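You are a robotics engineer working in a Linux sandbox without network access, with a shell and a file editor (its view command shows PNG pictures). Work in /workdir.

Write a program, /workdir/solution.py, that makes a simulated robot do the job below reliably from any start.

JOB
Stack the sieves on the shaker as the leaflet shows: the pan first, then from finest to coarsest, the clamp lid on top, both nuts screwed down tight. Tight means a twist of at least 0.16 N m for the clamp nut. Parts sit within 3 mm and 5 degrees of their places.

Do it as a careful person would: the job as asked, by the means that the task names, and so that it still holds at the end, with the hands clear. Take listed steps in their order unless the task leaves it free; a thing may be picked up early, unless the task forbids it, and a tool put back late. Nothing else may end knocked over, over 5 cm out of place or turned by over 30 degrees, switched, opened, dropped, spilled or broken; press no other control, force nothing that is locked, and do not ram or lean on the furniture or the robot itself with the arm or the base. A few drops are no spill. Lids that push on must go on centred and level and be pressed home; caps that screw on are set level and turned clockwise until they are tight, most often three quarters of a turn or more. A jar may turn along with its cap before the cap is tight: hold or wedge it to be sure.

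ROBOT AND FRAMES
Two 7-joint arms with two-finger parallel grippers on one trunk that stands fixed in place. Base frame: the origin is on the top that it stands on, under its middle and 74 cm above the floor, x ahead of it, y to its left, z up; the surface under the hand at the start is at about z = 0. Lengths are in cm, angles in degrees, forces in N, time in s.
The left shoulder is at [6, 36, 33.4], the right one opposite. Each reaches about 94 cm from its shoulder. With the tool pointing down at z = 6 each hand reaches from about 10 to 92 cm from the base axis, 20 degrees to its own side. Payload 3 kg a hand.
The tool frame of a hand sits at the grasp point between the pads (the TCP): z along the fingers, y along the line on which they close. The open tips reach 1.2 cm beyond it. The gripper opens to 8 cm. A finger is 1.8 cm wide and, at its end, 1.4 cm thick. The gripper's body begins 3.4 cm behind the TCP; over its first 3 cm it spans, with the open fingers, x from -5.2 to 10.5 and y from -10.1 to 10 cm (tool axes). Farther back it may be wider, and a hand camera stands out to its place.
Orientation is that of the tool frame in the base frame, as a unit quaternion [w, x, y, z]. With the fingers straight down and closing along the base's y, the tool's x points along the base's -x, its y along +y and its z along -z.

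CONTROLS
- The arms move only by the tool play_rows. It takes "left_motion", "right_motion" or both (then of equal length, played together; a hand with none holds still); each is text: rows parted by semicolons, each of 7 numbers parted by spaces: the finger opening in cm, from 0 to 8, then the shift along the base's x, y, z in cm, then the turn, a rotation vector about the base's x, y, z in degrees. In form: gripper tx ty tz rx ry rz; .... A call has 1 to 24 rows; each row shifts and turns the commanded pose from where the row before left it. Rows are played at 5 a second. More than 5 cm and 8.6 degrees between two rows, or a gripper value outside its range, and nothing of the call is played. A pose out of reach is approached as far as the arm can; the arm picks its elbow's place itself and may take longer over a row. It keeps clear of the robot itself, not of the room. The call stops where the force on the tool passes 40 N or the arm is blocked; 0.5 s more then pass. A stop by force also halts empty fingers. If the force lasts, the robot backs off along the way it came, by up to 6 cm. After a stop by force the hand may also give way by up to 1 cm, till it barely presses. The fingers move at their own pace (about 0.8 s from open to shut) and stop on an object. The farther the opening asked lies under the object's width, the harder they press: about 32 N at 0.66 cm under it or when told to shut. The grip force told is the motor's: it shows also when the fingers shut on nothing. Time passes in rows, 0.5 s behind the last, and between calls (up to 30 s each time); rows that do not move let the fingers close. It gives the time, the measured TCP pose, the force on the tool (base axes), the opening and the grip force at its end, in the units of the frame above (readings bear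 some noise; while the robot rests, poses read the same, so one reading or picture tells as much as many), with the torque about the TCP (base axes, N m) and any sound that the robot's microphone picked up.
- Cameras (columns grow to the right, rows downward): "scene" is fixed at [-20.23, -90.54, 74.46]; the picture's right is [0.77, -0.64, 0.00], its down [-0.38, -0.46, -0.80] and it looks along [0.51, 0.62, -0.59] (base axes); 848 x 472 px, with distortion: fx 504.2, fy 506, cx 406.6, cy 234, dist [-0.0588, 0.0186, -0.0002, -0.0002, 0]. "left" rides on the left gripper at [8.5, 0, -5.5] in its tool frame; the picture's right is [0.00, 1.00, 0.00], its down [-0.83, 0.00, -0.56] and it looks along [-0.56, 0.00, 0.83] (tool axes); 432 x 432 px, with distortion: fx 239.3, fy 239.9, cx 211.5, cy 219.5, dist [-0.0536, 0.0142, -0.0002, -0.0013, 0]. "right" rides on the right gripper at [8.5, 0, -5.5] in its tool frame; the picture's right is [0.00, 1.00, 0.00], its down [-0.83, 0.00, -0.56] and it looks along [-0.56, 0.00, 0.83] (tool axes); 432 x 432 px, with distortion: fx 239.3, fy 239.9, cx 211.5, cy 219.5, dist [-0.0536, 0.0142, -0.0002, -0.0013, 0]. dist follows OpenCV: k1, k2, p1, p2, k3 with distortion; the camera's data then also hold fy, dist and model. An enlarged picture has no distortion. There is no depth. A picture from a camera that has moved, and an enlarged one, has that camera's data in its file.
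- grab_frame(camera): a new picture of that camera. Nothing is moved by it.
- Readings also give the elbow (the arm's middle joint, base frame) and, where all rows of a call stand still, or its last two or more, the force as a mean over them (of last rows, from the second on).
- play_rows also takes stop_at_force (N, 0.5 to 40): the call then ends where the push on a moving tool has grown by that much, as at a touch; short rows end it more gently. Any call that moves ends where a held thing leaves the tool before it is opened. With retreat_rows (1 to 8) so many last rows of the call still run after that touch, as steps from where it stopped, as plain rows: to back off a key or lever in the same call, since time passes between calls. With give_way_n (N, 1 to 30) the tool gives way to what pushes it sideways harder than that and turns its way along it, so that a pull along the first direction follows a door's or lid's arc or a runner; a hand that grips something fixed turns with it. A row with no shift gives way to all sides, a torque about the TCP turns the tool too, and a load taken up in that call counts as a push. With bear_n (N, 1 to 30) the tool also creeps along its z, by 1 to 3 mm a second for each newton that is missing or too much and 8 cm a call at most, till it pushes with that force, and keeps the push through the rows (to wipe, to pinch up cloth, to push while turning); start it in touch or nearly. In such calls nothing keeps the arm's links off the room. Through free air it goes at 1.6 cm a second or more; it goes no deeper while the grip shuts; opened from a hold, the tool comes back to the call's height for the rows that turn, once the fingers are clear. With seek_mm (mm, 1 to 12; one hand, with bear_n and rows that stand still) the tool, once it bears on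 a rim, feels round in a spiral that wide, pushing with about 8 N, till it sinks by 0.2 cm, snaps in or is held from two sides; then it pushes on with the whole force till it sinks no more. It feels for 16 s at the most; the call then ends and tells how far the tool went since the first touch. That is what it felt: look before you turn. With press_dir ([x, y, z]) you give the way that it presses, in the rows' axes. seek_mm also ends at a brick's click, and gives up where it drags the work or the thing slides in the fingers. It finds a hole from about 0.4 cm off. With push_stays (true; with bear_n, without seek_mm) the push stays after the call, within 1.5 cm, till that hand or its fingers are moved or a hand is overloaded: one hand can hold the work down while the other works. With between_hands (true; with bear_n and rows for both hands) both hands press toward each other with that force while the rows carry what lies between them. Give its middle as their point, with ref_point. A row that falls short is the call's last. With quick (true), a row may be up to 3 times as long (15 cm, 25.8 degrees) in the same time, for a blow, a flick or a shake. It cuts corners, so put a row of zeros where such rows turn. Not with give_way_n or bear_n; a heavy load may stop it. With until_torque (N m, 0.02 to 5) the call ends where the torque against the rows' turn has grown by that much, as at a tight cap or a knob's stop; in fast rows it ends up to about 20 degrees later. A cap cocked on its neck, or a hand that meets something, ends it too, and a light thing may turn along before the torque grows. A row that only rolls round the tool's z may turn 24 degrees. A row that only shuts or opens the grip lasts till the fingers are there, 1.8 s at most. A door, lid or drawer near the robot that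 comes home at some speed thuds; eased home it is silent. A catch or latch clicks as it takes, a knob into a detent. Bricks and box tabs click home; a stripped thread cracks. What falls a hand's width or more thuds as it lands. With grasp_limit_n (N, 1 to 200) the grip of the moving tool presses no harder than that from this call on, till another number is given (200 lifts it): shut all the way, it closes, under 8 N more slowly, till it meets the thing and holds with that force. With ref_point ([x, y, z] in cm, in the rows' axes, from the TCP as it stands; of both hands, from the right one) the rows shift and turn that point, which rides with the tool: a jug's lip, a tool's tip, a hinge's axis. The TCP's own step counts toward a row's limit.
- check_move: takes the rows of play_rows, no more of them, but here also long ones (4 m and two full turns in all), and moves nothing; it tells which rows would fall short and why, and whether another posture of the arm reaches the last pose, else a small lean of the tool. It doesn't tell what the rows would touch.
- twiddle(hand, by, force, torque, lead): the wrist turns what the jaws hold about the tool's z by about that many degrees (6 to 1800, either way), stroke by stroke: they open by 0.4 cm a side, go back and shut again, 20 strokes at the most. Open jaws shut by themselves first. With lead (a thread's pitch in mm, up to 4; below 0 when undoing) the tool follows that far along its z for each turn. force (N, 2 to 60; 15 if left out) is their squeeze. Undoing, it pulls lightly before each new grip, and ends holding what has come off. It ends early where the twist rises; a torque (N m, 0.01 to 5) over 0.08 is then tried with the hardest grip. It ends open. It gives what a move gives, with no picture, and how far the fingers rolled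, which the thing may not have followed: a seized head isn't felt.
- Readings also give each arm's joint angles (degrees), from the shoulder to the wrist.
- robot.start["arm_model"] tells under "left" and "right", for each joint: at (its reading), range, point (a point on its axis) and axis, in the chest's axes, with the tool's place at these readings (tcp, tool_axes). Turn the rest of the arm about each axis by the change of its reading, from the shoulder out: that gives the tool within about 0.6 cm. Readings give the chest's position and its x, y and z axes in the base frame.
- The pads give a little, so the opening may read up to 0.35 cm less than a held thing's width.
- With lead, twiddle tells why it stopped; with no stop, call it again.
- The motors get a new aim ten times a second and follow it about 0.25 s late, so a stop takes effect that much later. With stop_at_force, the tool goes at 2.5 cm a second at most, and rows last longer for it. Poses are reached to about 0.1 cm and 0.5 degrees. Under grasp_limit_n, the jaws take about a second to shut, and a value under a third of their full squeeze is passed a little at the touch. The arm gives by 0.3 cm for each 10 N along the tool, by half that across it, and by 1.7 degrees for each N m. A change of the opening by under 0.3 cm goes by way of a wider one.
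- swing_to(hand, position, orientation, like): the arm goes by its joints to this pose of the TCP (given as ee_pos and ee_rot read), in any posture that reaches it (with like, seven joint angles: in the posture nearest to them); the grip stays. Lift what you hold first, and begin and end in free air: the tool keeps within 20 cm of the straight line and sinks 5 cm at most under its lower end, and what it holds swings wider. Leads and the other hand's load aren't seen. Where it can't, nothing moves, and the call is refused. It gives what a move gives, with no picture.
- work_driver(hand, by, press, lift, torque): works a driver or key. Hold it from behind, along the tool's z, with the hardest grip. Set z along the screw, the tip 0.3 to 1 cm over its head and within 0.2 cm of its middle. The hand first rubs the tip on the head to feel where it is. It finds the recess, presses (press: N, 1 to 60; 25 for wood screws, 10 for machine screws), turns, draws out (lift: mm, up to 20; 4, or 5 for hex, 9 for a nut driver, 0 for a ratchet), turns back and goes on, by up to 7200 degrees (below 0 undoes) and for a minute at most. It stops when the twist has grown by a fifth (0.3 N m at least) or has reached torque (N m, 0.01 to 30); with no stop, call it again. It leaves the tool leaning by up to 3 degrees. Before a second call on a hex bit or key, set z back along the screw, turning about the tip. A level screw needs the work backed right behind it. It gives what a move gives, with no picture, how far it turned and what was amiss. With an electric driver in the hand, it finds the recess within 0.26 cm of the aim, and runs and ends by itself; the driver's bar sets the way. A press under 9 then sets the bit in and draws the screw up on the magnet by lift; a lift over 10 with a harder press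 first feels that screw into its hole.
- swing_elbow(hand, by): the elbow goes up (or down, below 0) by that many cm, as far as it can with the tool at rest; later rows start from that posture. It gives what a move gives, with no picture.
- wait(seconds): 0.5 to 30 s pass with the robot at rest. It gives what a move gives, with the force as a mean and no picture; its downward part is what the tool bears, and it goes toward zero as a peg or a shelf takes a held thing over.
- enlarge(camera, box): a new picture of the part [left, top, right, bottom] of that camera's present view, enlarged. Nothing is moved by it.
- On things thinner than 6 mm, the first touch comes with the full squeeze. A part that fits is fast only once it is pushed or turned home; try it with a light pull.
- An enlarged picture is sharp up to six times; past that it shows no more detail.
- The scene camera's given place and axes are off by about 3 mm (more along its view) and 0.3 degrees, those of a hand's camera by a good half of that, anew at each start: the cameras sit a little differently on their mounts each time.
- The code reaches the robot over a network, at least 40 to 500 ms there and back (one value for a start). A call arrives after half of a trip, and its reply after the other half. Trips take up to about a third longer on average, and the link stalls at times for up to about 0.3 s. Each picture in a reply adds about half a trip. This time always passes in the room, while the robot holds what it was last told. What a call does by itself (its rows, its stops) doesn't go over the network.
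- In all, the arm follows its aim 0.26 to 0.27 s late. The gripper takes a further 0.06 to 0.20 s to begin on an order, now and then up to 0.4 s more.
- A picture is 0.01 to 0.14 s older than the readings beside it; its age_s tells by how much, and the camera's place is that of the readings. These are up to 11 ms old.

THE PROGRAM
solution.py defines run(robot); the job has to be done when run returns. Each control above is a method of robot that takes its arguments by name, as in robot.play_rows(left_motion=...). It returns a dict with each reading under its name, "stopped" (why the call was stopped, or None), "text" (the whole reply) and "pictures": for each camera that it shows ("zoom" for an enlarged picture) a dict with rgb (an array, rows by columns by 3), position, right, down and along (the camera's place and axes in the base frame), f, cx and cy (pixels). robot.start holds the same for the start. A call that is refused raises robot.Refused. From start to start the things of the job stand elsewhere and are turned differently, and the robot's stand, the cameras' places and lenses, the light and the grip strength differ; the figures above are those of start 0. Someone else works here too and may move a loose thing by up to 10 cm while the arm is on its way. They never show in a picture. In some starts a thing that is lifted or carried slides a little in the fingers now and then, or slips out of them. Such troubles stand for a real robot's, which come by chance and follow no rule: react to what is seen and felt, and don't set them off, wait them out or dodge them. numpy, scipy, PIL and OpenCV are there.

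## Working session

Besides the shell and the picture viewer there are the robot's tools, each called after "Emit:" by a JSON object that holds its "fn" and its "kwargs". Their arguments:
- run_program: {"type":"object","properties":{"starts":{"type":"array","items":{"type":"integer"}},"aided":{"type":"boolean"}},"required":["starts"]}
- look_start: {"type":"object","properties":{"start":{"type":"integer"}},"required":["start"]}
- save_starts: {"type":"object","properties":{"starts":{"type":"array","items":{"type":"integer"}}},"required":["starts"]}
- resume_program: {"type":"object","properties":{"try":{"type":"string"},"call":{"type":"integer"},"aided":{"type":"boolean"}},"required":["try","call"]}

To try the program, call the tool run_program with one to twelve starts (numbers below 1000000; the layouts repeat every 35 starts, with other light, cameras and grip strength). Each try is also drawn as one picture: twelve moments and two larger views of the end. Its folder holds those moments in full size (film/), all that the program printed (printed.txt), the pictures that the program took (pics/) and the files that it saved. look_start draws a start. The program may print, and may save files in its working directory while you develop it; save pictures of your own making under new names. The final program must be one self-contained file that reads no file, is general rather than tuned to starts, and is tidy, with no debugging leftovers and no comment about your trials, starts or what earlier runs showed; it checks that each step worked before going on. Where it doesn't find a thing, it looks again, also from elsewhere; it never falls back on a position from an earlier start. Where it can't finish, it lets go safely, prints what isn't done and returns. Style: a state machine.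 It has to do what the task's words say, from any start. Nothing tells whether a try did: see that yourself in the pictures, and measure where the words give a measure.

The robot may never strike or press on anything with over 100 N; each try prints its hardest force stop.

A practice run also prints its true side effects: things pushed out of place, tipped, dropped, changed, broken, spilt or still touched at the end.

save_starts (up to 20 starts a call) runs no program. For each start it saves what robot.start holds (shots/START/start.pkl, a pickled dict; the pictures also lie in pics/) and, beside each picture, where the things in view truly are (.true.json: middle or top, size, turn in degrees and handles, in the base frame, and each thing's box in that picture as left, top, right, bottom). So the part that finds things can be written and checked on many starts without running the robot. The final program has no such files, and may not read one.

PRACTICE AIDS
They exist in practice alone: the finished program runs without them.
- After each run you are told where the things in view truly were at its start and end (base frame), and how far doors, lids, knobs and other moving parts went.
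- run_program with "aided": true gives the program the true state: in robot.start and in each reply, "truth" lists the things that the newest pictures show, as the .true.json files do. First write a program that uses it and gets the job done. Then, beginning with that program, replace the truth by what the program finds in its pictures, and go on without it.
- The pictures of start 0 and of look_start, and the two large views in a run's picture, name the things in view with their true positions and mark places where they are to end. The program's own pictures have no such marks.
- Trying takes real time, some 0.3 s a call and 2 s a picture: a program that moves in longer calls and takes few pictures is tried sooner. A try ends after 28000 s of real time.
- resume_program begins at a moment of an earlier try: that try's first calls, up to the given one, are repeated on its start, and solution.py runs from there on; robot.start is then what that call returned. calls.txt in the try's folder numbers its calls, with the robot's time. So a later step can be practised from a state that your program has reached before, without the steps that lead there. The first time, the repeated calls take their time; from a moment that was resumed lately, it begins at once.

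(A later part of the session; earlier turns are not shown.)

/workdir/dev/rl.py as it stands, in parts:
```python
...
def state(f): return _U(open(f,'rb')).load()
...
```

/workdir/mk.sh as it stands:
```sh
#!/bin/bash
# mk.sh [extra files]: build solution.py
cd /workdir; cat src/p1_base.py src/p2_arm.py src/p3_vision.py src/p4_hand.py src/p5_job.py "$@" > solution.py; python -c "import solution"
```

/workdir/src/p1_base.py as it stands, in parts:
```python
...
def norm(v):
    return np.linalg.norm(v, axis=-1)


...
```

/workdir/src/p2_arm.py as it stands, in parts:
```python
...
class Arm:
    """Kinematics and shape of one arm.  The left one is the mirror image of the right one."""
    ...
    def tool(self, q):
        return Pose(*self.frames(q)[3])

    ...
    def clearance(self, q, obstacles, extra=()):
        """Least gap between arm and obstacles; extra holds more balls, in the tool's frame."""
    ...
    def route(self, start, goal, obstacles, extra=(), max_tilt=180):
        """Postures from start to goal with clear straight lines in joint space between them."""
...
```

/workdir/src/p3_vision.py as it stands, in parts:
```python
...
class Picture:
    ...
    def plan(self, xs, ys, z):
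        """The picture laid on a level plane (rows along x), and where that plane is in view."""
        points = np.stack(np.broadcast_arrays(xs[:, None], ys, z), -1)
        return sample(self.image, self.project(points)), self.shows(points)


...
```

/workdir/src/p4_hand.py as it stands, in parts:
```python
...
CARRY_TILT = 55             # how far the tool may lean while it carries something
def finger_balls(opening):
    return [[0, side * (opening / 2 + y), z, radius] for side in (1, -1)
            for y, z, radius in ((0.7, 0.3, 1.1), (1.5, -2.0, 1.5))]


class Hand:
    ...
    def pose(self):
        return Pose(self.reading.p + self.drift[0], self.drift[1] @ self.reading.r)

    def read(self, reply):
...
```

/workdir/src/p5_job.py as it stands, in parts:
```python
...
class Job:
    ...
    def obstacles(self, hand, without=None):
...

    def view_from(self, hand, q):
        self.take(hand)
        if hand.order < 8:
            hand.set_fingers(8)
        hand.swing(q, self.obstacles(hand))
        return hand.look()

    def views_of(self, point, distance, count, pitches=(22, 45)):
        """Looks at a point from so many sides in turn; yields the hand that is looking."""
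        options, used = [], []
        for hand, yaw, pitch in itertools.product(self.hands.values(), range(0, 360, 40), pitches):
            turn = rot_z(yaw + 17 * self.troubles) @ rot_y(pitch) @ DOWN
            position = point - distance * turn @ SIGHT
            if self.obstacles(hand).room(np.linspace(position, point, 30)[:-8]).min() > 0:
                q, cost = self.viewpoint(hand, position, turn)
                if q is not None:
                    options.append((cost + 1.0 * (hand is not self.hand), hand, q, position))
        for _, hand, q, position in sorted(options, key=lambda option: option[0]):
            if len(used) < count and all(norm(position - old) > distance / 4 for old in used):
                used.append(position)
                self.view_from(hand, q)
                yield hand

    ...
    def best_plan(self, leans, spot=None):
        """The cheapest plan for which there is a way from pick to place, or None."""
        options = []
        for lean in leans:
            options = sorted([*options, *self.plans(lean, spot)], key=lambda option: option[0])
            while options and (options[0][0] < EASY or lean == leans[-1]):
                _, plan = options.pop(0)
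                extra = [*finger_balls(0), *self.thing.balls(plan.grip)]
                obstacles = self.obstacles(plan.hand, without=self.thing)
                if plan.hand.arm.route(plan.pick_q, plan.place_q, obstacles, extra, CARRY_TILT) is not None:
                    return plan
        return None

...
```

```bash
cd /workdir && for s in 1 7 11; do echo == $s; grep -E "fit |pitches|!!|plan|calibration|twiddle|seek" runs/028_start$s/log.txt | grep -v "identify\|fit aim\|feel_grip" | cut -c1-230 | head -70; done | head -150
```

```text
== 1
  calibration 5 [ 0.14  0.07 -0.46 -0.2   0.12 -0.14] [34.98 15.04 -0.  ] r[ 0.1 -0.1  0. ] 0.030
  calibration 5 [-0.09 -0.24 -0.34 -0.01  0.08  0.04] [35.09 15.07  0.01] r[ 0.1 -0.   0.1] 0.018
  fit inspect PAN [18.58 51.07  0.08] moved [-0.26  0.07  0.08] tilt 0.1 q 0.84
  fit inspect PAN [18.39 23.36  0.03] moved [-0.46 -0.01  0.03] tilt 0.0 q 0.91
  fit inspect PAN [22.67 -5.78 -0.03] moved [-0.43 -0.11 -0.03] tilt 0.0 q 0.85
  fit inspect PAN [ 37.61 -12.38   0.02] moved [-0.41 -0.13  0.02] tilt 0.0 q 0.91
  fit inspect PAN [ 20.91 -24.99   0.02] moved [-0.47 -0.27  0.02] tilt 0.0 q 0.95
  pitches [0.0, np.float64(0.16), np.float64(0.564), np.float64(0.302), np.float64(0.988)]
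  plan pan left grip [ 0.   -5.12  2.9 ] pick [22.67 -5.78  0.  ] r[  -0.   -0. -150.] [ 69.  14.  -1. 137.   1.  29. -83.] place [35.08 15.07  5.28] r[  0.   -0.1 -99.9] [ 31. -23.   2. 148.   1.  55. -68.] 1.2s
  fit see_seated PAN [35.14 15.17  5.29] moved [0.05 0.11 0.02] tilt 0.8 q 0.82
  plan sieve with wires 1.6 mm apart left grip [ 0.   -5.12  2.9 ] pick [18.56 51.05  0.  ] r[ 0.  0. 15.] [-142.   14.   92.  158.  147.  -26. -185.] place [35.08 15.06  8.28] r[  0.   -0.1 -99.9] [ 31. -23.   2. 148.   1.  55. -
  fit see_seated SIEVE [35.17 14.91  8.29] moved [ 0.09 -0.15  0.01] tilt 0.4 q 0.75
  plan sieve with wires 3.0 mm apart left grip [ 0.   -5.12  2.9 ] pick [ 37.61 -12.38   0.  ] r[ 0.  0. 45.] [ 58.  17.   0. 132.  -0.  31. 103.] place [35.08 15.06 11.28] r[  0.   -0.1 -99.9] [ 31. -23.   2. 148.   1.  55. -68.]
  fit see_seated SIEVE [35.14 15.18 11.28] moved [0.07 0.12 0.  ] tilt 0.1 q 0.84
  plan sieve with wires 5.6 mm apart right grip [0.   5.12 2.9 ] pick [18.39 23.36  0.  ] r[ 0.  0. 15.] [ 76.  21.   0. 125.  -0.  34.  61.] place [34.97 15.03 14.27] r[  0.1   0.  100. ] [ 60.  14.  -4. 105.   1.  61. -44.] 1.6s
  fit see_seated SIEVE [35.02 15.1  14.3 ] moved [0.05 0.07 0.03] tilt 0.2 q 0.87
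  plan sieve with wires 9.9 mm apart left grip [ 0.   -5.12  2.9 ] pick [ 20.91 -24.99   0.  ] r[ 0.  0. -0.] [ 73.  23.   2. 121.  -1.  35.  76.] place [35.07 15.06 17.28] r[  0.   -0.1 -79.9] [ 29. -24.   1. 149.   1.  55. -50.]
  fit see_seated SIEVE [35.05 15.14 17.29] moved [-0.02  0.09  0.01] tilt 0.3 q 0.71
  plan lid left grip [-1.31  0.    3.25] pick [36.81 47.02  0.  ] r[ 0.   0.  89.9] [-23.  -6.  -3. 162.  32.  39.  37.] place [35.07 15.05 20.28] r[  0.   -0.1 -89.9] [ 38. -23.   5. 145. -15.  73. -41.] 0.1s
  fit see_seated LID [35.06 15.08 20.33] moved [-0.01  0.03  0.05] tilt 0.1 q 0.67
  plan nut right grip [0.  0.  1.9] pick [48.05  1.58  0.  ] r[  0.    0.  -52.3] [ 18.  25.  24. 124. -17.  34. -74.] place [34.96 23.87 23.91] r[  0.   -0.1 -80. ] [ 62.  22.   3.  94.  -1.  63. -35.] 0.2s
   #433 538s play_rows r {'bear_n': 4, 'seek_mm': 3} p[35.03, 23.7, 25.0] F[1.1, 0.5, 0.5] T[-0.01, -0.04, -0.02] w3.73 q[61, 24, 3, 97, -1, 59, -36] ['the right tool went since the first touch: [-0.1, -0.17, -0.72]', 'stopped in 
   #434 607s twiddle r {'by': 1800, 'torque': 0.3, 'lead': 1.25} p[35.02, 23.81, 24.61] F[0.4, 0.0, 0.6] T[0.0, 0.01, -0.02] w5.75 q[60, 25, 4, 98, -2, 57, 105] ['fingers rolled: 1040.0', 'strokes: 7']
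  fit see_nut NUT [34.93 23.78 22.74] moved [-0.02 -0.08  0.01] tilt 0.1 q 0.72
   #438 677s twiddle r {'by': 1800, 'torque': 0.3, 'lead': 1.25} p[34.97, 23.76, 24.26] F[0.1, 0.2, -1.0] T[0.01, 0.0, -0.02] w5.75 q[58, 25, 8, 98, -4, 57, 108] ['fingers rolled: 900.0', 'strokes: 6']
  fit see_nut NUT [34.92 23.78 22.44] moved [-0.04 -0.09  0.06] tilt 0.2 q 0.66
   #442 720s twiddle r {'by': 1800, 'torque': 0.3, 'lead': 1.25} p[34.98, 23.43, 24.16] F[1.0, 0.4, 0.0] T[0.01, 0.0, -0.06] w5.75 q[37, 28, 32, 98, -17, 58, -42] ['fingers rolled: 231.0', 'strokes: 4', 'stopped: the twist at the 
  fit see_nut NUT [34.94 23.85 22.34] moved [-0.02 -0.01  0.07] tilt 0.2 q 0.74
  fit see_nut NUT [34.96 23.85 22.28] moved [ 0.   -0.02  0.04] tilt 0.1 q 0.80
  plan nut right grip [0.  0.  1.9] pick [ 51.09 -26.49   0.  ] r[  -0.    -0.  -107.8] [  7.  10.   4. 145.  -2.  25. -59.] place [34.96  6.17 23.89] r[  0.   -0.1 -80. ] [ 64.  -3.  -8. 129.  -1.  54. -44.] 0.3s
   #485 774s play_rows r {'bear_n': 4, 'seek_mm': 3} p[34.99, 6.18, 24.91] F[-0.7, 0.3, -0.3] T[0.0, 0.04, 0.0] w3.72 q[57, 0, -1, 132, 0, 48, -45] ['the right tool went since the first touch: [0.0, 0.0, 0.0]', 'stopped in row 6 (
   #486 843s twiddle r {'by': 1800, 'torque': 0.3, 'lead': 1.25} p[35.04, 6.18, 24.59] F[0.2, 0.7, -0.3] T[-0.01, 0.04, 0.03] w5.76 q[34, 0, 21, 132, -1, 47, 97] ['fingers rolled: 1040.0', 'strokes: 7']
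  fit see_nut NUT [34.99  6.13 22.68] moved [ 0.03 -0.03  0.  ] tilt 0.3 q 0.67
   #490 914s twiddle r {'by': 1800, 'torque': 0.3, 'lead': 1.25} p[34.98, 6.2, 24.16] F[-0.3, 0.9, 0.1] T[0.03, -0.03, 0.01] w5.76 q[30, 1, 26, 132, -1, 47, 98] ['fingers rolled: 900.0', 'strokes: 6']
  fit see_nut NUT [34.96  6.15 22.42] moved [-0.01 -0.02  0.16] tilt 0.1 q 0.64
   #494 957s twiddle r {'by': 1800, 'torque': 0.3, 'lead': 1.25} p[34.89, 5.98, 24.13] F[0.0, 0.4, 0.2] T[0.05, -0.01, 0.02] w5.77 q[28, 1, 28, 132, -1, 48, -60] ['fingers rolled: 222.0', 'strokes: 4', 'stopped: the twist at the w
  fit see_nut NUT [34.94  6.28 22.35] moved [-0.02  0.11  0.1 ] tilt 0.1 q 0.63
  fit see_nut NUT [34.93  6.27 22.25] moved [-0.04  0.11  0.01] tilt 0.0 q 0.70
  plan nut right grip [0.  0.  1.9] pick [47.61  1.45  0.  ] r[  0.    0.  -52.7] [ 18.  25.  24. 124. -17.  34. -74.] place [34.96 23.87 23.91] r[  0.   -0.1 -80. ] [ 62.  22.   3.  94.  -1.  63. -35.] 0.0s
  fit see_nut NUT [34.95 23.91 22.23] moved [-0.    0.05 -0.51] tilt 0.1 q 0.81
   #509 990s twiddle r {'by': 1800, 'torque': 0.3, 'lead': 1.25} p[35.2, 23.77, 24.18] F[0.2, 0.2, 0.1] T[0.03, -0.01, 0.01] w5.81 q[63, 25, 1, 97, 0, 58, -17] ['fingers rolled: 17.0', 'strokes: 2', 'stopped: the twist at the wris
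  fit see_nut NUT [34.97 23.85 22.31] moved [ 0.01 -0.02  0.03] tilt 0.2 q 0.80
  fit see_nut NUT [34.98 23.82 22.28] moved [ 0.02 -0.05  0.04] tilt 0.1 q 0.75
  plan nut right grip [0.  0.  1.9] pick [47.61  1.45  0.  ] r[  0.    0.  -52.7] [ 18.  25.  24. 124. -17.  34. -74.] place [34.96 23.87 23.91] r[  0.   -0.1 -80. ] [ 62.  22.   3.  94.  -1.  63. -35.] 0.0s
== 7
  calibration 5 [-0.15  0.01 -0.4  -0.1  -0.04 -0.05] [35.01  4.88  0.04] r[-0. -0. -0.] 0.023
  calibration 5 [-0.04  0.2  -0.27 -0.12 -0.03 -0.01] [35.01  5.01  0.03] r[-0.1 -0.   0. ] 0.016
  fit inspect PAN [29.83 48.97  0.03] moved [ 0.23 -0.05  0.03] tilt 0.0 q 0.97
  fit inspect PAN [25.21 24.14  0.06] moved [ 0.23 -0.05  0.06] tilt 0.0 q 0.94
  fit inspect PAN [15.64 -9.47  0.03] moved [ 0.16 -0.17  0.03] tilt 0.0 q 0.93
  fit inspect PAN [ 53.28 -28.06   0.01] moved [ 0.35 -0.21  0.01] tilt 0.0 q 0.95
  fit inspect PAN [ 29.46 -39.2    0.  ] moved [ 0.03 -0.22  0.  ] tilt 0.0 q 0.86
  pitches [np.float64(0.161), 0.0, np.float64(0.57), np.float64(0.296), np.float64(1.047)]
  plan pan left grip [0.   5.12 2.9 ] pick [15.64 -9.47  0.  ] r[  0.   0. 135.] [  69.    6.    3.  149.   -1.   25. -152.] place [35.    5.02  5.3 ] r[ -0.1   0.  -80. ] [ 56. -24.  -3. 149.  -1.  55. -26.] 1.2s
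  fit see_seated PAN [34.98  4.98  5.29] moved [-0.03 -0.04 -0.01] tilt 0.5 q 0.86
  plan sieve with wires 1.6 mm apart left grip [-1.09  5.12  2.69] pick [29.83 48.97  0.  ] r[ 0.  0. 60.] [-33.  -6.   9. 161.  19.  45.  19.] place [35.    5.02  8.3 ] r[ -0.1   0.  -90. ] [ 49. -14.   8. 137. -10.  76. -29.] 1.
  fit see_seated SIEVE [34.84  5.13  8.31] moved [-0.17  0.11  0.02] tilt 0.5 q 0.77
  plan sieve with wires 3.0 mm apart right grip [ 0.   -5.12  2.9 ] pick [ 53.28 -28.06   0.  ] r[  0.   0. 120.] [   8.    5.   -1.  151.    0.   24. -113.] place [35.01  4.88 11.31] r[-0. -0. 80.] [ 59.  -9.   1. 134.   0.  55. 
  fit see_seated SIEVE [35.05  4.82 11.32] moved [ 0.04 -0.07  0.01] tilt 0.2 q 0.85
  plan sieve with wires 5.7 mm apart right grip [0.   5.12 2.9 ] pick [25.19 24.13  0.  ] r[  0.   0. -15.] [ 70.  24.   2. 121.  -1.  36.  88.] place [35.01  4.89 14.31] r[ -0.  -0. 110.] [ 77.   2. -26. 122.   1.  57. -59.] 1.1s
  fit see_seated SIEVE [34.92  4.98 14.36] moved [-0.08  0.09  0.05] tilt 0.1 q 0.83
  plan sieve with wires 10.5 mm apart right grip [-1.09 -5.12  2.69] pick [ 29.46 -39.2    0.  ] r[  0.   0. -30.] [ -1. -12.  -1. 168.  14.  44.  16.] place [35.01  4.89 17.31] r[-0. -0. 80.] [ 40.   4.  23. 117.  -8.  81. -14.] 
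  fit see_seated SIEVE [34.95  4.95 17.37] moved [-0.06  0.07  0.06] tilt 0.2 q 0.86
  plan lid left grip [0.  0.  3.5] pick [46.89 42.58  0.  ] r[  0.   0. -87.] [-31.   2.  22. 154.  -2.  24. -95.] place [35.    5.04 20.3 ] r[ -0.1   0.  -90. ] [ 44. -19.   3. 144.   1.  56. -44.] 0.1s
  fit see_seated LID [35.01  5.   20.31] moved [ 0.01 -0.04  0.02] tilt 0.3 q 0.65
  plan nut right grip [0.  0.  1.9] pick [ 42.77 -22.19   0.  ] r[ 0.   0.  92.5] [  8.   2.  12. 158.  -1.  20. -71.] place [35.01 13.74 23.93] r[-0. -0. 80.] [ 58.   7.   2. 116.  -0.  57. -20.] 0.4s
   #418 668s play_rows r {'bear_n': 4, 'seek_mm': 3} p[35.02, 13.85, 25.09] F[0.9, 0.6, 0.2] T[0.02, 0.02, 0.04] w3.74 q[55, 10, 5, 118, -1, 52, -20] ['the right tool went since the first touch: [0.0, 0.0, 0.0]', 'stopped in row 6
   #419 735s twiddle r {'by': 1800, 'torque': 0.3, 'lead': 1.25} p[34.99, 13.78, 24.69] F[-1.1, 0.0, -0.1] T[-0.01, 0.0, 0.01] w5.76 q[46, 10, 14, 119, -4, 50, 103] ['fingers rolled: 1020.0', 'strokes: 7']
  fit see_nut NUT [35.05 13.66 22.76] moved [ 0.04 -0.08 -0.04] tilt 0.1 q 0.72
   #423 802s twiddle r {'by': 1800, 'torque': 0.3, 'lead': 1.25} p[35.0, 13.79, 24.24] F[0.6, -0.5, -0.3] T[0.0, 0.01, -0.03] w5.76 q[42, 11, 18, 118, -5, 51, 94] ['fingers rolled: 890.0', 'strokes: 6']
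  fit see_nut NUT [35.03 13.71 22.48] moved [ 0.02 -0.03  0.14] tilt 0.2 q 0.73
   #427 851s twiddle r {'by': 1800, 'torque': 0.3, 'lead': 1.25} p[34.96, 13.81, 24.32] F[1.1, 0.4, 0.3] T[0.0, 0.01, 0.01] w5.75 q[27, 13, 34, 118, -9, 51, -53] ['fingers rolled: 234.0', 'strokes: 5', 'stopped: the twist at the w
  fit see_nut NUT [34.99 13.75 22.39] moved [-0.02  0.01 -0.03] tilt 0.3 q 0.76
  fit see_nut NUT [35.02 13.71 22.35] moved [ 0.02 -0.03  0.11] tilt 0.1 q 0.78
  plan nut right grip [0.  0.  1.9] pick [ 45.87 -10.31   0.  ] r[  0.    0.  105.6] [  1.  14.  29. 142. -15.  27. -62.] place [35.01 -3.96 23.94] r[-0. -0. 80.] [ 48. -17.  -0. 144.  -0.  53. -32.] 0.2s
   #463 911s play_rows r {'bear_n': 4, 'seek_mm': 3} p[35.05, -3.76, 25.07] F[0.0, -0.6, 1.0] T[0.05, -0.03, -0.02] w3.73 q[47, -13, 1, 146, 0, 46, -32] ['the right tool went since the first touch: [0.03, -0.03, 0.0]', 'stopped in
   #464 977s twiddle r {'by': 1800, 'torque': 0.3, 'lead': 1.25} p[35.03, -3.86, 24.84] F[0.5, 0.0, 0.2] T[0.02, -0.01, -0.03] w5.79 q[17, -15, 31, 146, 10, 48, 101] ['fingers rolled: 1040.0', 'strokes: 7']
  fit see_nut NUT [35.04 -3.92 22.76] moved [ 0.03  0.04 -0.19] tilt 0.1 q 0.72
   #468 1046s twiddle r {'by': 1800, 'torque': 0.3, 'lead': 1.25} p[35.02, -3.8, 24.21] F[-0.9, -0.1, 0.8] T[-0.02, -0.03, 0.0] w5.75 q[15, -15, 33, 147, 11, 46, 100] ['fingers rolled: 900.0', 'strokes: 6']
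  fit see_nut NUT [35.04 -3.94 22.48] moved [0.03 0.01 0.14] tilt 0.1 q 0.68
   #472 1088s twiddle r {'by': 1800, 'torque': 0.3, 'lead': 1.25} p[35.15, -3.8, 24.27] F[-0.9, -0.1, 0.5] T[-0.01, 0.01, 0.01] w5.73 q[32, -13, 16, 147, 5, 46, -35] ['fingers rolled: 247.0', 'strokes: 4', 'stopped: the twist at t
  fit see_nut NUT [34.98 -3.91 22.44] moved [-0.02  0.05  0.05] tilt 0.3 q 0.78
  fit see_nut NUT [35.03 -3.92 22.36] moved [0.02 0.04 0.12] tilt 0.1 q 0.61
  plan nut right grip [0.  0.  1.9] pick [ 43.02 -22.49   0.  ] r[ 0.  0. 93.] [  8.   2.  12. 158.  -1.  20. -71.] place [35.01 13.74 23.93] r[-0. -0. 80.] [ 58.   7.   2. 116.  -0.  57. -20.] 0.0s
  fit see_nut NUT [35.06 13.75 22.28] moved [ 0.05  0.01 -0.46] tilt 0.1 q 0.78
   #490 1128s twiddle r {'by': 1800, 'torque': 0.3, 'lead': 1.25} p[34.89, 13.95, 24.18] F[-0.5, 1.2, 0.1] T[0.01, 0.0, 0.02] w5.78 q[57, 11, 3, 119, -1, 50, 0] ['fingers rolled: 17.0', 'strokes: 2', 'stopped: the twist at the wri
  fit see_nut NUT [35.01 13.73 22.39] moved [ 0.01 -0.01  0.13] tilt 0.1 q 0.67
  fit see_nut NUT [35.02 13.71 22.32] moved [ 0.01 -0.03  0.08] tilt 0.1 q 0.75
  plan nut right grip [0.  0.  1.9] pick [ 43.02 -22.49   0.  ] r[ 0.  0. 93.] [  8.   2.  12. 158.  -1.  20. -71.] place [35.01 13.74 23.93] r[-0. -0. 80.] [ 58.   7.   2. 116.  -0.  57. -20.] 0.0s
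== 11
  calibration 5 [ 0.06 -0.23  0.07 -0.02  0.13 -0.14] [30.08  5.1   0.05] r[ 0.1 -0.1 -0.1] 0.024
  calibration 5 [ 0.12 -0.1  -0.18  0.    0.21  0.03] [30.05  4.96  0.04] r[ 0.  -0.1 -0.1] 0.025
  fit inspect PAN [23.48 38.32  0.08] moved [-0.25  0.3   0.08] tilt 0.1 q 0.93
  fit inspect PAN [ 9.96 17.87  0.02] moved [-0.26  0.32  0.02] tilt 0.0 q 0.80
  fit inspect PAN [ 26.22 -13.41   0.02] moved [-0.19  0.26  0.02] tilt 0.0 q 0.87
  fit inspect PAN [ 54.18 -18.55   0.04] moved [-0.16  0.33  0.04] tilt 0.0 q 0.96
  fit inspect PAN [ 32.26 -32.8    0.06] moved [-0.16 -0.    0.06] tilt 0.0 q 0.92
  pitches [np.float64(0.159), np.float64(0.565), 0.0, np.float64(0.295), np.float64(0.987)]
  plan pan left grip [ 0.   -5.12  2.9 ] pick [ 26.22 -13.41   0.  ] r[  0.   0. 150.] [  69.   22.    3.  124.   -2.   34. -137.] place [30.05  4.96  5.31] r[  -0.1   -0.1 -100.1] [ 46. -18.   2. 143.   1.  55. -53.] 1.2s
  !! grasp Trouble('the pan is not where it was')
  fit inspect PAN [ 32.27 -32.65   0.06] moved [-0.06 -0.04  0.06] tilt 0.0 q 0.98
  fit inspect PAN [ 29.73 -20.25   0.03] moved [0.02 0.1  0.03] tilt 0.0 q 0.97
  fit inspect PAN [ 54.14 -18.43   0.04] moved [-0.05  0.18  0.04] tilt 0.0 q 0.97
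  !! inspect Trouble('the right arm finds no free way')
  pitches [0.0, 0.0, np.float64(0.295), 0.0, np.float64(0.987)]
  fit inspect PAN [ 32.28 -32.64   0.04] moved [-0.07 -0.02  0.04] tilt 0.0 q 0.97
  fit inspect PAN [ 29.74 -20.24   0.05] moved [0.03 0.13 0.05] tilt 0.0 q 0.93
  fit inspect PAN [ 54.15 -18.45   0.02] moved [-0.17 -0.08  0.02] tilt 0.0 q 0.97
  fit inspect PAN [ 9.98 17.87  0.03] moved [-0.01 -0.04  0.03] tilt 0.0 q 0.82
  fit inspect PAN [23.53 38.3   0.05] moved [-0.01 -0.19  0.05] tilt 0.1 q 0.89
  pitches [np.float64(0.159), np.float64(0.565), 0.0, np.float64(1.124), np.float64(0.295)]
  plan pan left grip [ 0.   -5.12  2.9 ] pick [ 29.75 -20.23   0.  ] r[ 0.  0. 30.] [ 69.  21.  -2. 125.   1.  34.  97.] place [30.05  4.96  5.31] r[  -0.1   -0.1 -100.1] [ 46. -18.   2. 143.   1.  55. -53.] 1.2s
  fit see_seated PAN [30.04  4.99  5.31] moved [-0.01  0.03 -0.01] tilt 0.7 q 0.85
  plan sieve with wires 1.6 mm apart left grip [ 0.   -5.12  2.9 ] pick [23.53 38.29  0.  ] r[  0.   0. -60.] [  70.   12.  -93.  159. -150.  -25.   70.] place [30.04  4.96  8.31] r[  -0.1   -0.1 -100.1] [ 46. -18.   2. 143.   1. 
  fit see_seated SIEVE [30.    5.07  8.32] moved [-0.05  0.11  0.01] tilt 0.3 q 0.87
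  plan sieve with wires 2.9 mm apart right grip [ 0.   -5.12  2.9 ] pick [ 54.15 -18.45   0.  ] r[  0.   0. 150.] [  16.   10.   -0.  143.    0.   27. -134.] place [30.07  5.09 11.32] r[ 0.1 -0.  79.9] [ 68. -13.  -2. 138.  -0.  5
  !! grasp Trouble('the right hand did not get through: the held thing left the tool')
  fit inspect PAN [ 32.27 -32.65   0.03] moved [-0.06 -0.04  0.03] tilt 0.0 q 0.97
  fit inspect PAN [ 53.93 -19.18   0.03] moved [-0.03  0.21  0.03] tilt 0.0 q 0.97
  !! inspect Trouble('the right arm finds no free way')
  pitches [np.float64(0.295), 0.0, np.float64(0.987)]
  fit inspect PAN [ 32.27 -32.63   0.03] moved [-0.06 -0.03  0.03] tilt 0.0 q 0.97
  fit inspect PAN [ 53.93 -19.18   0.04] moved [-0.14 -0.06  0.04] tilt 0.0 q 0.97
  fit inspect PAN [ 9.95 17.84  0.05] moved [-0.06 -0.04  0.05] tilt 0.0 q 0.81
  pitches [np.float64(0.565), np.float64(0.987), np.float64(0.295)]
  plan sieve with wires 3.0 mm apart right grip [ 0.   -5.12  2.9 ] pick [ 53.93 -19.18   0.  ] r[ 0.  0. 15.] [ 25.  15.  -0. 135.   0.  30.  10.] place [30.07  5.09 11.32] r[ 0.1 -0.  79.9] [ 68. -13.  -2. 138.  -0.  55. -14.] 0
  fit see_seated SIEVE [30.16  5.23 11.31] moved [ 0.09  0.14 -0.01] tilt 0.2 q 0.79
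  plan sieve with wires 5.7 mm apart left grip [ 0.   -5.12  2.9 ] pick [ 9.95 17.84  0.  ] r[  -0.   -0. -165.] [ 155.   15.  -88.  157. -145.  -27.   49.] place [30.04  4.96 14.31] r[  -0.1   -0.1 -100.1] [ 46. -18.   2. 143.   
  fit see_seated SIEVE [30.    5.04 14.33] moved [-0.03  0.07  0.02] tilt 0.2 q 0.80
  plan sieve with wires 9.9 mm apart left grip [ 0.   -5.12  2.9 ] pick [ 32.27 -32.63   0.  ] r[  0.   0. -30.] [64. 42.  2. 89. -2. 49. 37.] place [30.03  4.96 17.31] r[  0.1  -0.  139.9] [  59.  -22.    1.  147.    0.   55. -16
  fit see_seated SIEVE [30.12  5.08 17.36] moved [0.08 0.12 0.04] tilt 0.3 q 0.86
  plan lid left grip [0.  0.  3.5] pick [40.81 34.57  0.  ] r[ 0.   0.  88.5] [  3.  -7.  -1. 166.  -0.  22.  91.] place [30.03  4.96 20.31] r[ -0.   -0.1 -90.1] [ 52. -25.   0. 149.   0.  56. -38.] 0.1s
  fit see_seated LID [30.11  4.94 20.35] moved [ 0.08 -0.01  0.04] tilt 0.3 q 0.73
  plan nut right grip [-0.71  0.    1.76] pick [44.31  3.22  0.  ] r[  -0.   -0. -166.] [ 40.  29.   3. 111.  10.  60.  22.] place [ 44. -12.   0.] r[  -0.   -0. -160.] [ 20.  17.  11. 131.   1.  54.  10.] 0.6s
  plan nut right grip [0.  0.  1.9] pick [ 44. -12.   0.] r[  0.   0. -16.] [  18.    9.   13.  147.   -5.   24. -128.] place [30.06 13.93 23.96] r[ -0.   -0.1 -80.1] [ 54.   4.  10. 121.  -1.  56. -35.] 0.3s
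   #688 1081s play_rows r {'bear_n': 4, 'seek_mm': 3} p[29.99, 13.85, 25.05] F[-0.8, 0.7, 1.1] T[-0.04, -0.04, 0.01] w3.72 q[48, 7, 16, 123, -3, 51, -33] ['the right tool went since the first touch: [0.0, 0.0, 0.0]', 'stopped in r
   #689 1152s twiddle r {'by': 1800, 'torque': 0.3, 'lead': 1.25} p[30.0, 13.85, 24.7] F[1.2, 0.5, -0.2] T[-0.01, -0.02, -0.02] w5.78 q[43, 7, 22, 124, -3, 50, 98] ['fingers rolled: 1030.0', 'strokes: 7']
  fit see_nut NUT [30.04 13.85 22.79] moved [-0.03 -0.08  0.  ] tilt 0.2 q 0.77
   #693 1224s twiddle r {'by': 1800, 'torque': 0.3, 'lead': 1.25} p[30.01, 13.75, 24.31] F[-0.5, 0.0, 0.3] T[-0.01, 0.01, -0.01] w5.78 q[41, 7, 24, 124, -4, 49, 99] ['fingers rolled: 900.0', 'strokes: 6']
  fit see_nut NUT [30.02 13.86 22.5 ] moved [-0.04 -0.07  0.12] tilt 0.1 q 0.75
   #697 1267s twiddle r {'by': 1800, 'torque': 0.3, 'lead': 1.25} p[30.05, 13.29, 24.44] F[-0.1, -0.8, -0.4] T[-0.01, 0.01, 0.0] w5.71 q[30, 7, 35, 125, -6, 49, -49] ['fingers rolled: 248.0', 'strokes: 4', 'stopped: the twist at t
  fit see_nut NUT [30.05 13.89 22.42] moved [-0.01 -0.03 -0.12] tilt 0.3 q 0.76
  fit see_nut NUT [30.04 13.91 22.35] moved [-0.02 -0.02  0.11] tilt 0.0 q 0.80
  plan nut left grip [0.  0.  1.9] pick [11.17 -9.    0.  ] r[ 0.  0. -9.] [ 29.  16.  51. 145. -27.  27. -86.] place [30.01 -3.89 23.94] r[ 0.1 -0.1 79.9] [ 59. -11.  -0. 138.  -0.  53. -41.] 0.7s
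   #740 1333s play_rows l {'bear_n': 4, 'seek_mm': 3} p[30.15, -3.9, 25.1] F[-0.4, -0.4, 0.7] T[-0.01, -0.01, -0.01] w3.58 q[58, -8, 1, 140, 0, 47, -42] ['the left tool went since the first touch: [0.0, 0.0, 0.0]', 'stopped in row
   #741 1403s twiddle l {'by': 1800, 'torque': 0.3, 'lead': 1.25} p[30.19, -3.79, 24.68] F[-0.1, 0.2, 0.4] T[-0.02, 0.01, 0.05] w5.52 q[49, -7, 10, 140, 2, 47, -193] ['fingers rolled: 1050.0', 'strokes: 7']
  fit see_nut NUT [30.03 -3.87 22.84] moved [0.02 0.02 0.04] tilt 0.2 q 0.71
   #745 1476s twiddle l {'by': 1800, 'torque': 0.3, 'lead': 1.25} p[29.83, -3.89, 24.37] F[0.2, 0.1, -0.2] T[0.01, 0.02, -0.03] w5.6 q[44, -7, 15, 141, 2, 46, -183] ['fingers rolled: 890.0', 'strokes: 6']
  fit see_nut NUT [30.02 -3.85 22.5 ] moved [0.01 0.04 0.03] tilt 0.2 q 0.71
```

```bash
cd /workdir && grep -n "!! inspect" -B12 -A6 runs/028_start11/log.txt | cut -c1-220 | head -60; ls runs/028_start11/*.pkl | head -30; cat dev/rl.py
```

```text
89-   #144 203s swing_to r  p[51.24, -8.32, 45.95] F[0.5, -0.1, -0.1] T[0.01, 0.0, -0.01] w8.0 q[26, 13, -1, 81, 14, 113, 28] 
90-  fit identify PAN [ 32.33 -32.62  -0.03] moved [-0.28 -0.03 -0.03] tilt 0.1 q 0.91
91-   #148 211s swing_to r  p[51.27, -36.4, 45.95] F[0.1, 0.2, 0.1] T[-0.03, 0.0, -0.02] w8.0 q[-50, 2, 51, 96, -1, 113, 1] 
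92-  shaker [30.17  4.67  0.  ] r[ 0.   0.  -0.1] leaflet [50.7 14.5  0. ] r[0. 0. 2.] [('pan', array([23.53, 38.43,  0.  ])), ('pan', array([ 29.71, -20.35,   0.  ])), ('pan', array([ 54.19, -18.61,   0.  ])), ('pan', a
93-CALIBRATE begins after call 150
94-INSPECT begins after call 150
95-   #151 218s swing_to r  p[36.06, -31.47, 21.65] F[-0.7, 0.2, 0.6] T[0.0, -0.02, 0.0] w8.0 q[10, -19, 0, 155, -3, 66, -5] 
96-  fit inspect PAN [ 32.27 -32.65   0.06] moved [-0.06 -0.04  0.06] tilt 0.0 q 0.98
97-   #155 222s swing_to r  p[33.37, -19.2, 21.62] F[0.4, -0.7, -0.1] T[-0.02, 0.01, -0.01] w8.0 q[31, -17, -2, 153, 4, 65, 10] 
98-  fit inspect PAN [ 29.73 -20.25   0.03] moved [0.02 0.1  0.03] tilt 0.0 q 0.97
99-   #159 227s swing_to r  p[57.91, -17.46, 21.59] F[-0.4, 0.1, -0.7] T[-0.02, 0.03, 0.0] w8.0 q[25, 21, -6, 106, 3, 76, 1] 
100-  fit inspect PAN [ 54.14 -18.43   0.04] moved [-0.05  0.18  0.04] tilt 0.0 q 0.97
101:  !! inspect Trouble('the right arm finds no free way')
102-  pitches [0.0, 0.0, np.float64(0.295), 0.0, np.float64(0.987)]
103-RECOVER begins after call 162
104-SURVEY begins after call 163
105-   #164 235s swing_to r  p[51.53, -28.02, 59.56] F[-0.2, 0.2, -0.3] T[0.01, 0.04, 0.0] w8.0 q[18, -5, -9, 83, 1, 113, 0] 
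106-   #165 237s swing_to r  p[18.25, -35.99, 81.53] F[-0.6, 0.6, 0.1] T[-0.02, -0.03, 0.01] w8.0 q[0, -30, 0, 60, 0, 150, 0] 
107-   #166 239s swing_to l  p[39.78, 20.76, 66.08] F[-0.3, 0.3, 0.6] T[0.0, 0.01, -0.02] w8.0 q[-14, -14, 30, 79, 6, 128, 16] 
--
400-   #383 578s play_rows r  p[18.28, -35.97, 81.55] F[0.2, 0.3, 0.2] T[-0.02, 0.01, -0.02] w7.97 q[0, -30, 0, 60, 0, 150, 0] 
401-   #384 580s swing_to r  p[41.75, -25.4, 69.09] F[-0.5, 0.4, -0.8] T[0.02, 0.01, -0.05] w7.97 q[12, -9, 1, 71, 7, 131, 13] 
402-   #385 582s swing_to r  p[51.19, -8.42, 45.98] F[0.1, -0.2, -0.8] T[0.01, 0.02, 0.01] w7.97 q[25, 13, 1, 81, 13, 113, 28] 
403-  fit identify PAN [ 32.33 -32.62  -0.02] moved [-0.12 -0.06 -0.02] tilt 0.1 q 0.93
404-   #389 593s swing_to r  p[51.28, -36.35, 46.04] F[0.8, -0.4, -0.1] T[-0.01, 0.04, 0.01] w7.97 q[-53, 2, 53, 96, -1, 113, 0] 
405-  shaker [30.17  4.67  0.  ] r[ 0.   0.  -0.1] leaflet [50.7 14.5  0. ] r[0. 0. 2.] [('pan', array([ 53.96, -19.38,   0.  ])), ('pan', array([ 9.99, 17.87,  0.  ])), ('lid', array([40.75, 34.56,  0.  ])), ('nut', arr
406-CALIBRATE begins after call 391
407-INSPECT begins after call 391
408-   #392 602s swing_to r  p[36.05, -31.41, 21.63] F[0.4, 0.2, 0.4] T[0.04, -0.01, -0.01] w7.97 q[11, -20, 0, 155, -3, 66, -5] 
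409-  fit inspect PAN [ 32.27 -32.65   0.03] moved [-0.06 -0.04  0.03] tilt 0.0 q 0.97
410-   #396 608s swing_to r  p[57.7, -18.3, 21.63] F[-0.8, 0.0, -0.4] T[0.0, 0.0, 0.02] w7.97 q[19, 20, -1, 107, 1, 75, 2] 
411-  fit inspect PAN [ 53.93 -19.18   0.03] moved [-0.03  0.21  0.03] tilt 0.0 q 0.97
412:  !! inspect Trouble('the right arm finds no free way')
413-  pitches [np.float64(0.295), 0.0, np.float64(0.987)]
414-RECOVER begins after call 399
415-SURVEY begins after call 400
416-   #401 615s swing_to r  p[51.3, -28.43, 59.55] F[0.3, 0.2, 0.6] T[0.02, 0.03, -0.02] w7.97 q[14, -5, -4, 84, 0, 112, 1] 
417-   #402 617s swing_to r  p[18.12, -36.07, 81.64] F[-1.2, -0.1, -0.4] T[0.0, 0.01, 0.0] w7.97 q[0, -30, 0, 60, 0, 150, 0] 
418-   #403 619s swing_to l  p[39.64, 20.99, 66.14] F[0.5, -0.2, 0.2] T[-0.03, -0.02, 0.0] w8.0 q[-15, -14, 30, 79, 6, 129, 16] 
runs/028_start11/st_0000_survey.pkl
runs/028_start11/st_0024_calibrate.pkl
runs/028_start11/st_0088_inspect.pkl
runs/028_start11/st_0111_approach.pkl
runs/028_start11/st_0111_choose.pkl
runs/028_start11/st_0118_grasp.pkl
runs/028_start11/st_0120_recover.pkl
runs/028_start11/st_0122_survey.pkl
runs/028_start11/st_0150_calibrate.pkl
runs/028_start11/st_0150_inspect.pkl
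runs/028_start11/st_0162_recover.pkl
runs/028_start11/st_0163_survey.pkl
runs/028_start11/st_0188_calibrate.pkl
runs/028_start11/st_0188_inspect.pkl
runs/028_start11/st_0215_approach.pkl
runs/028_start11/st_0215_choose.pkl
runs/028_start11/st_0222_grasp.pkl
runs/028_start11/st_0232_carry.pkl
runs/028_start11/st_0236_seat.pkl
runs/028_start11/st_0285_release.pkl
runs/028_start11/st_0288_check.pkl
runs/028_start11/st_0291_approach.pkl
runs/028_start11/st_0291_choose.pkl
runs/028_start11/st_0297_grasp.pkl
runs/028_start11/st_0309_carry.pkl
runs/028_start11/st_0317_seat.pkl
runs/028_start11/st_0338_release.pkl
runs/028_start11/st_0341_check.pkl
runs/028_start11/st_0344_approach.pkl
runs/028_start11/st_0344_choose.pkl
import json,glob,os,sys,time,pickle,io,re
exec(''.join(open('/workdir/src/'+f).read() for f in ('p1_base.py','p2_arm.py','p3_vision.py','p4_hand.py','p5_job.py')))
_v=open('/workdir/dev/vlib.py').read(); exec(_v[_v.index('def raw'):])
np.set_printoptions(suppress=True,precision=2,linewidth=200)
class _U(pickle.Unpickler):
    def persistent_load(s,k): return None if k in('robot','none') else globals()[k]
    def find_class(s,m,n): return globals()[n] if n in('Job','Hand','Arm','Pose','Thing','Plan','State','Obstacles') else super().find_class(m,n)
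def state(f): return _U(open(f,'rb')).load()
def picfiles(d):
    fs=sorted((f for f in glob.glob(d+'/pics/*.png') if not os.path.basename(f).startswith('000')),key=lambda f:int(os.path.basename(f).split('_')[0]))
    ns=[int(l.split()[0]) for l in open(d+'/calls.txt') if l.split()[-1] in('grab_frame','enlarge')]
    return dict(zip(ns[len(ns)-len(fs):],fs))
def before(P,n): return P[max(k for k in P if k<=n)]
def ps(p): return '%s r%s'%(p.p,rot_vector(p.r).round(1))
```

```bash
cd /workdir && cat > /tmp/t.py <<'E'
exec(open('/workdir/dev/rl.py').read())
job,name,n=state('runs/028_start11/st_0162_recover.pkl')
h=job.hand; print(h.name,h.q)
def vf(hand,q):
    print('try',hand.name,q.round(), hand.arm.tool(q).p)
    ob=job.obstacles(hand)
    if hand is h:
        print('room',hand.arm.clearance(q,ob,finger_balls(8)), hand.arm.clearance(h.q,ob,finger_balls(8)), hand.arm.route(h.q,q,ob,finger_balls(8)))
job.view_from=vf
for t in job.loose: print(t.name,t.pose.p)
for hh in job.views_of(np.array([9.98,17.87,0]),30,3): pass
ob=job.obstacles(h)
print(h.arm.route(h.q,Arm.PARKED,ob,finger_balls(8)))
E
python /tmp/t.py
```

```text
right [ 24.6  20.6  -5.8 105.6   2.9  75.8   0.6]
pan [23.53 38.43  0.  ]
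pan [ 29.73 -20.25   0.  ]
sieve with wires 2.9 mm apart [ 54.14 -18.43   0.  ]
pan [10.01 17.88  0.  ]
lid [40.75 34.56  0.  ]
nut [11.17 -8.98  0.  ]
nut [44.33  3.24  0.  ]
sieve with wires 9.9 mm apart [ 32.28 -32.65   0.  ]
try left [ 79. -36.   1. 168.  -1.  70.  -5.] [10.25 14.02 21.65]
[[ 24.6  20.6  -5.8 105.6   2.9  75.8   0.6]
 [  0.  -30.    0.   60.    0.  150.    0. ]]
```

```bash
cd /workdir && sed -i 's/^h=job.hand;/job.troubles-=1; h=job.hand;/' /tmp/t.py && python /tmp/t.py | tail -8
```

```text
nut [44.33  3.24  0.  ]
sieve with wires 9.9 mm apart [ 32.28 -32.65   0.  ]
try right [ -22.   37.   72.  158.  -64.  -10. -191.] [15.44  7.16 18.42]
room 5.546574264639832 4.985739592634014 None
try left [ 72. -37.   1. 169.   4.  70.   7.] [11.73 14.43 21.65]
try left [151. -28. -12. 172. -33.  77. -20.] [-2.02 18.5  18.42]
[[ 24.6  20.6  -5.8 105.6   2.9  75.8   0.6]
 [  0.  -30.    0.   60.    0.  150.    0. ]]
```

```bash
cd /workdir && python - <<'E'
s=open('src/p5_job.py').read()
s=s.replace("""            if len(used) < count and all(norm(position - old) > distance / 4 for old in used):
                used.append""","""            if (len(used) < count and all(norm(position - old) > distance / 4 for old in used)
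                    and self.can_reach(hand, q)):
                used.append""")
s=s.replace("""    def view_from(self, hand, q):
""","""    def can_reach(self, hand, q):
        return hand.arm.route(hand.q, q, self.obstacles(hand), finger_balls(8)) is not None

    def view_from(self, hand, q):
""")
s=s.replace("""                if plan.hand.arm.route(plan.pick_q, plan.place_q, obstacles, extra, CARRY_TILT) is not None:
                    return plan""","""                way = plan.hand.arm.route(plan.pick_q, plan.place_q, obstacles, extra, CARRY_TILT)
                if way is not None and self.can_reach(plan.hand, plan.pick_q):
                    return plan""")
open('src/p5_job.py','w').write(s)
E
./mk.sh dev/debug.py && rm -f log.txt
```

```text
(no output)
```

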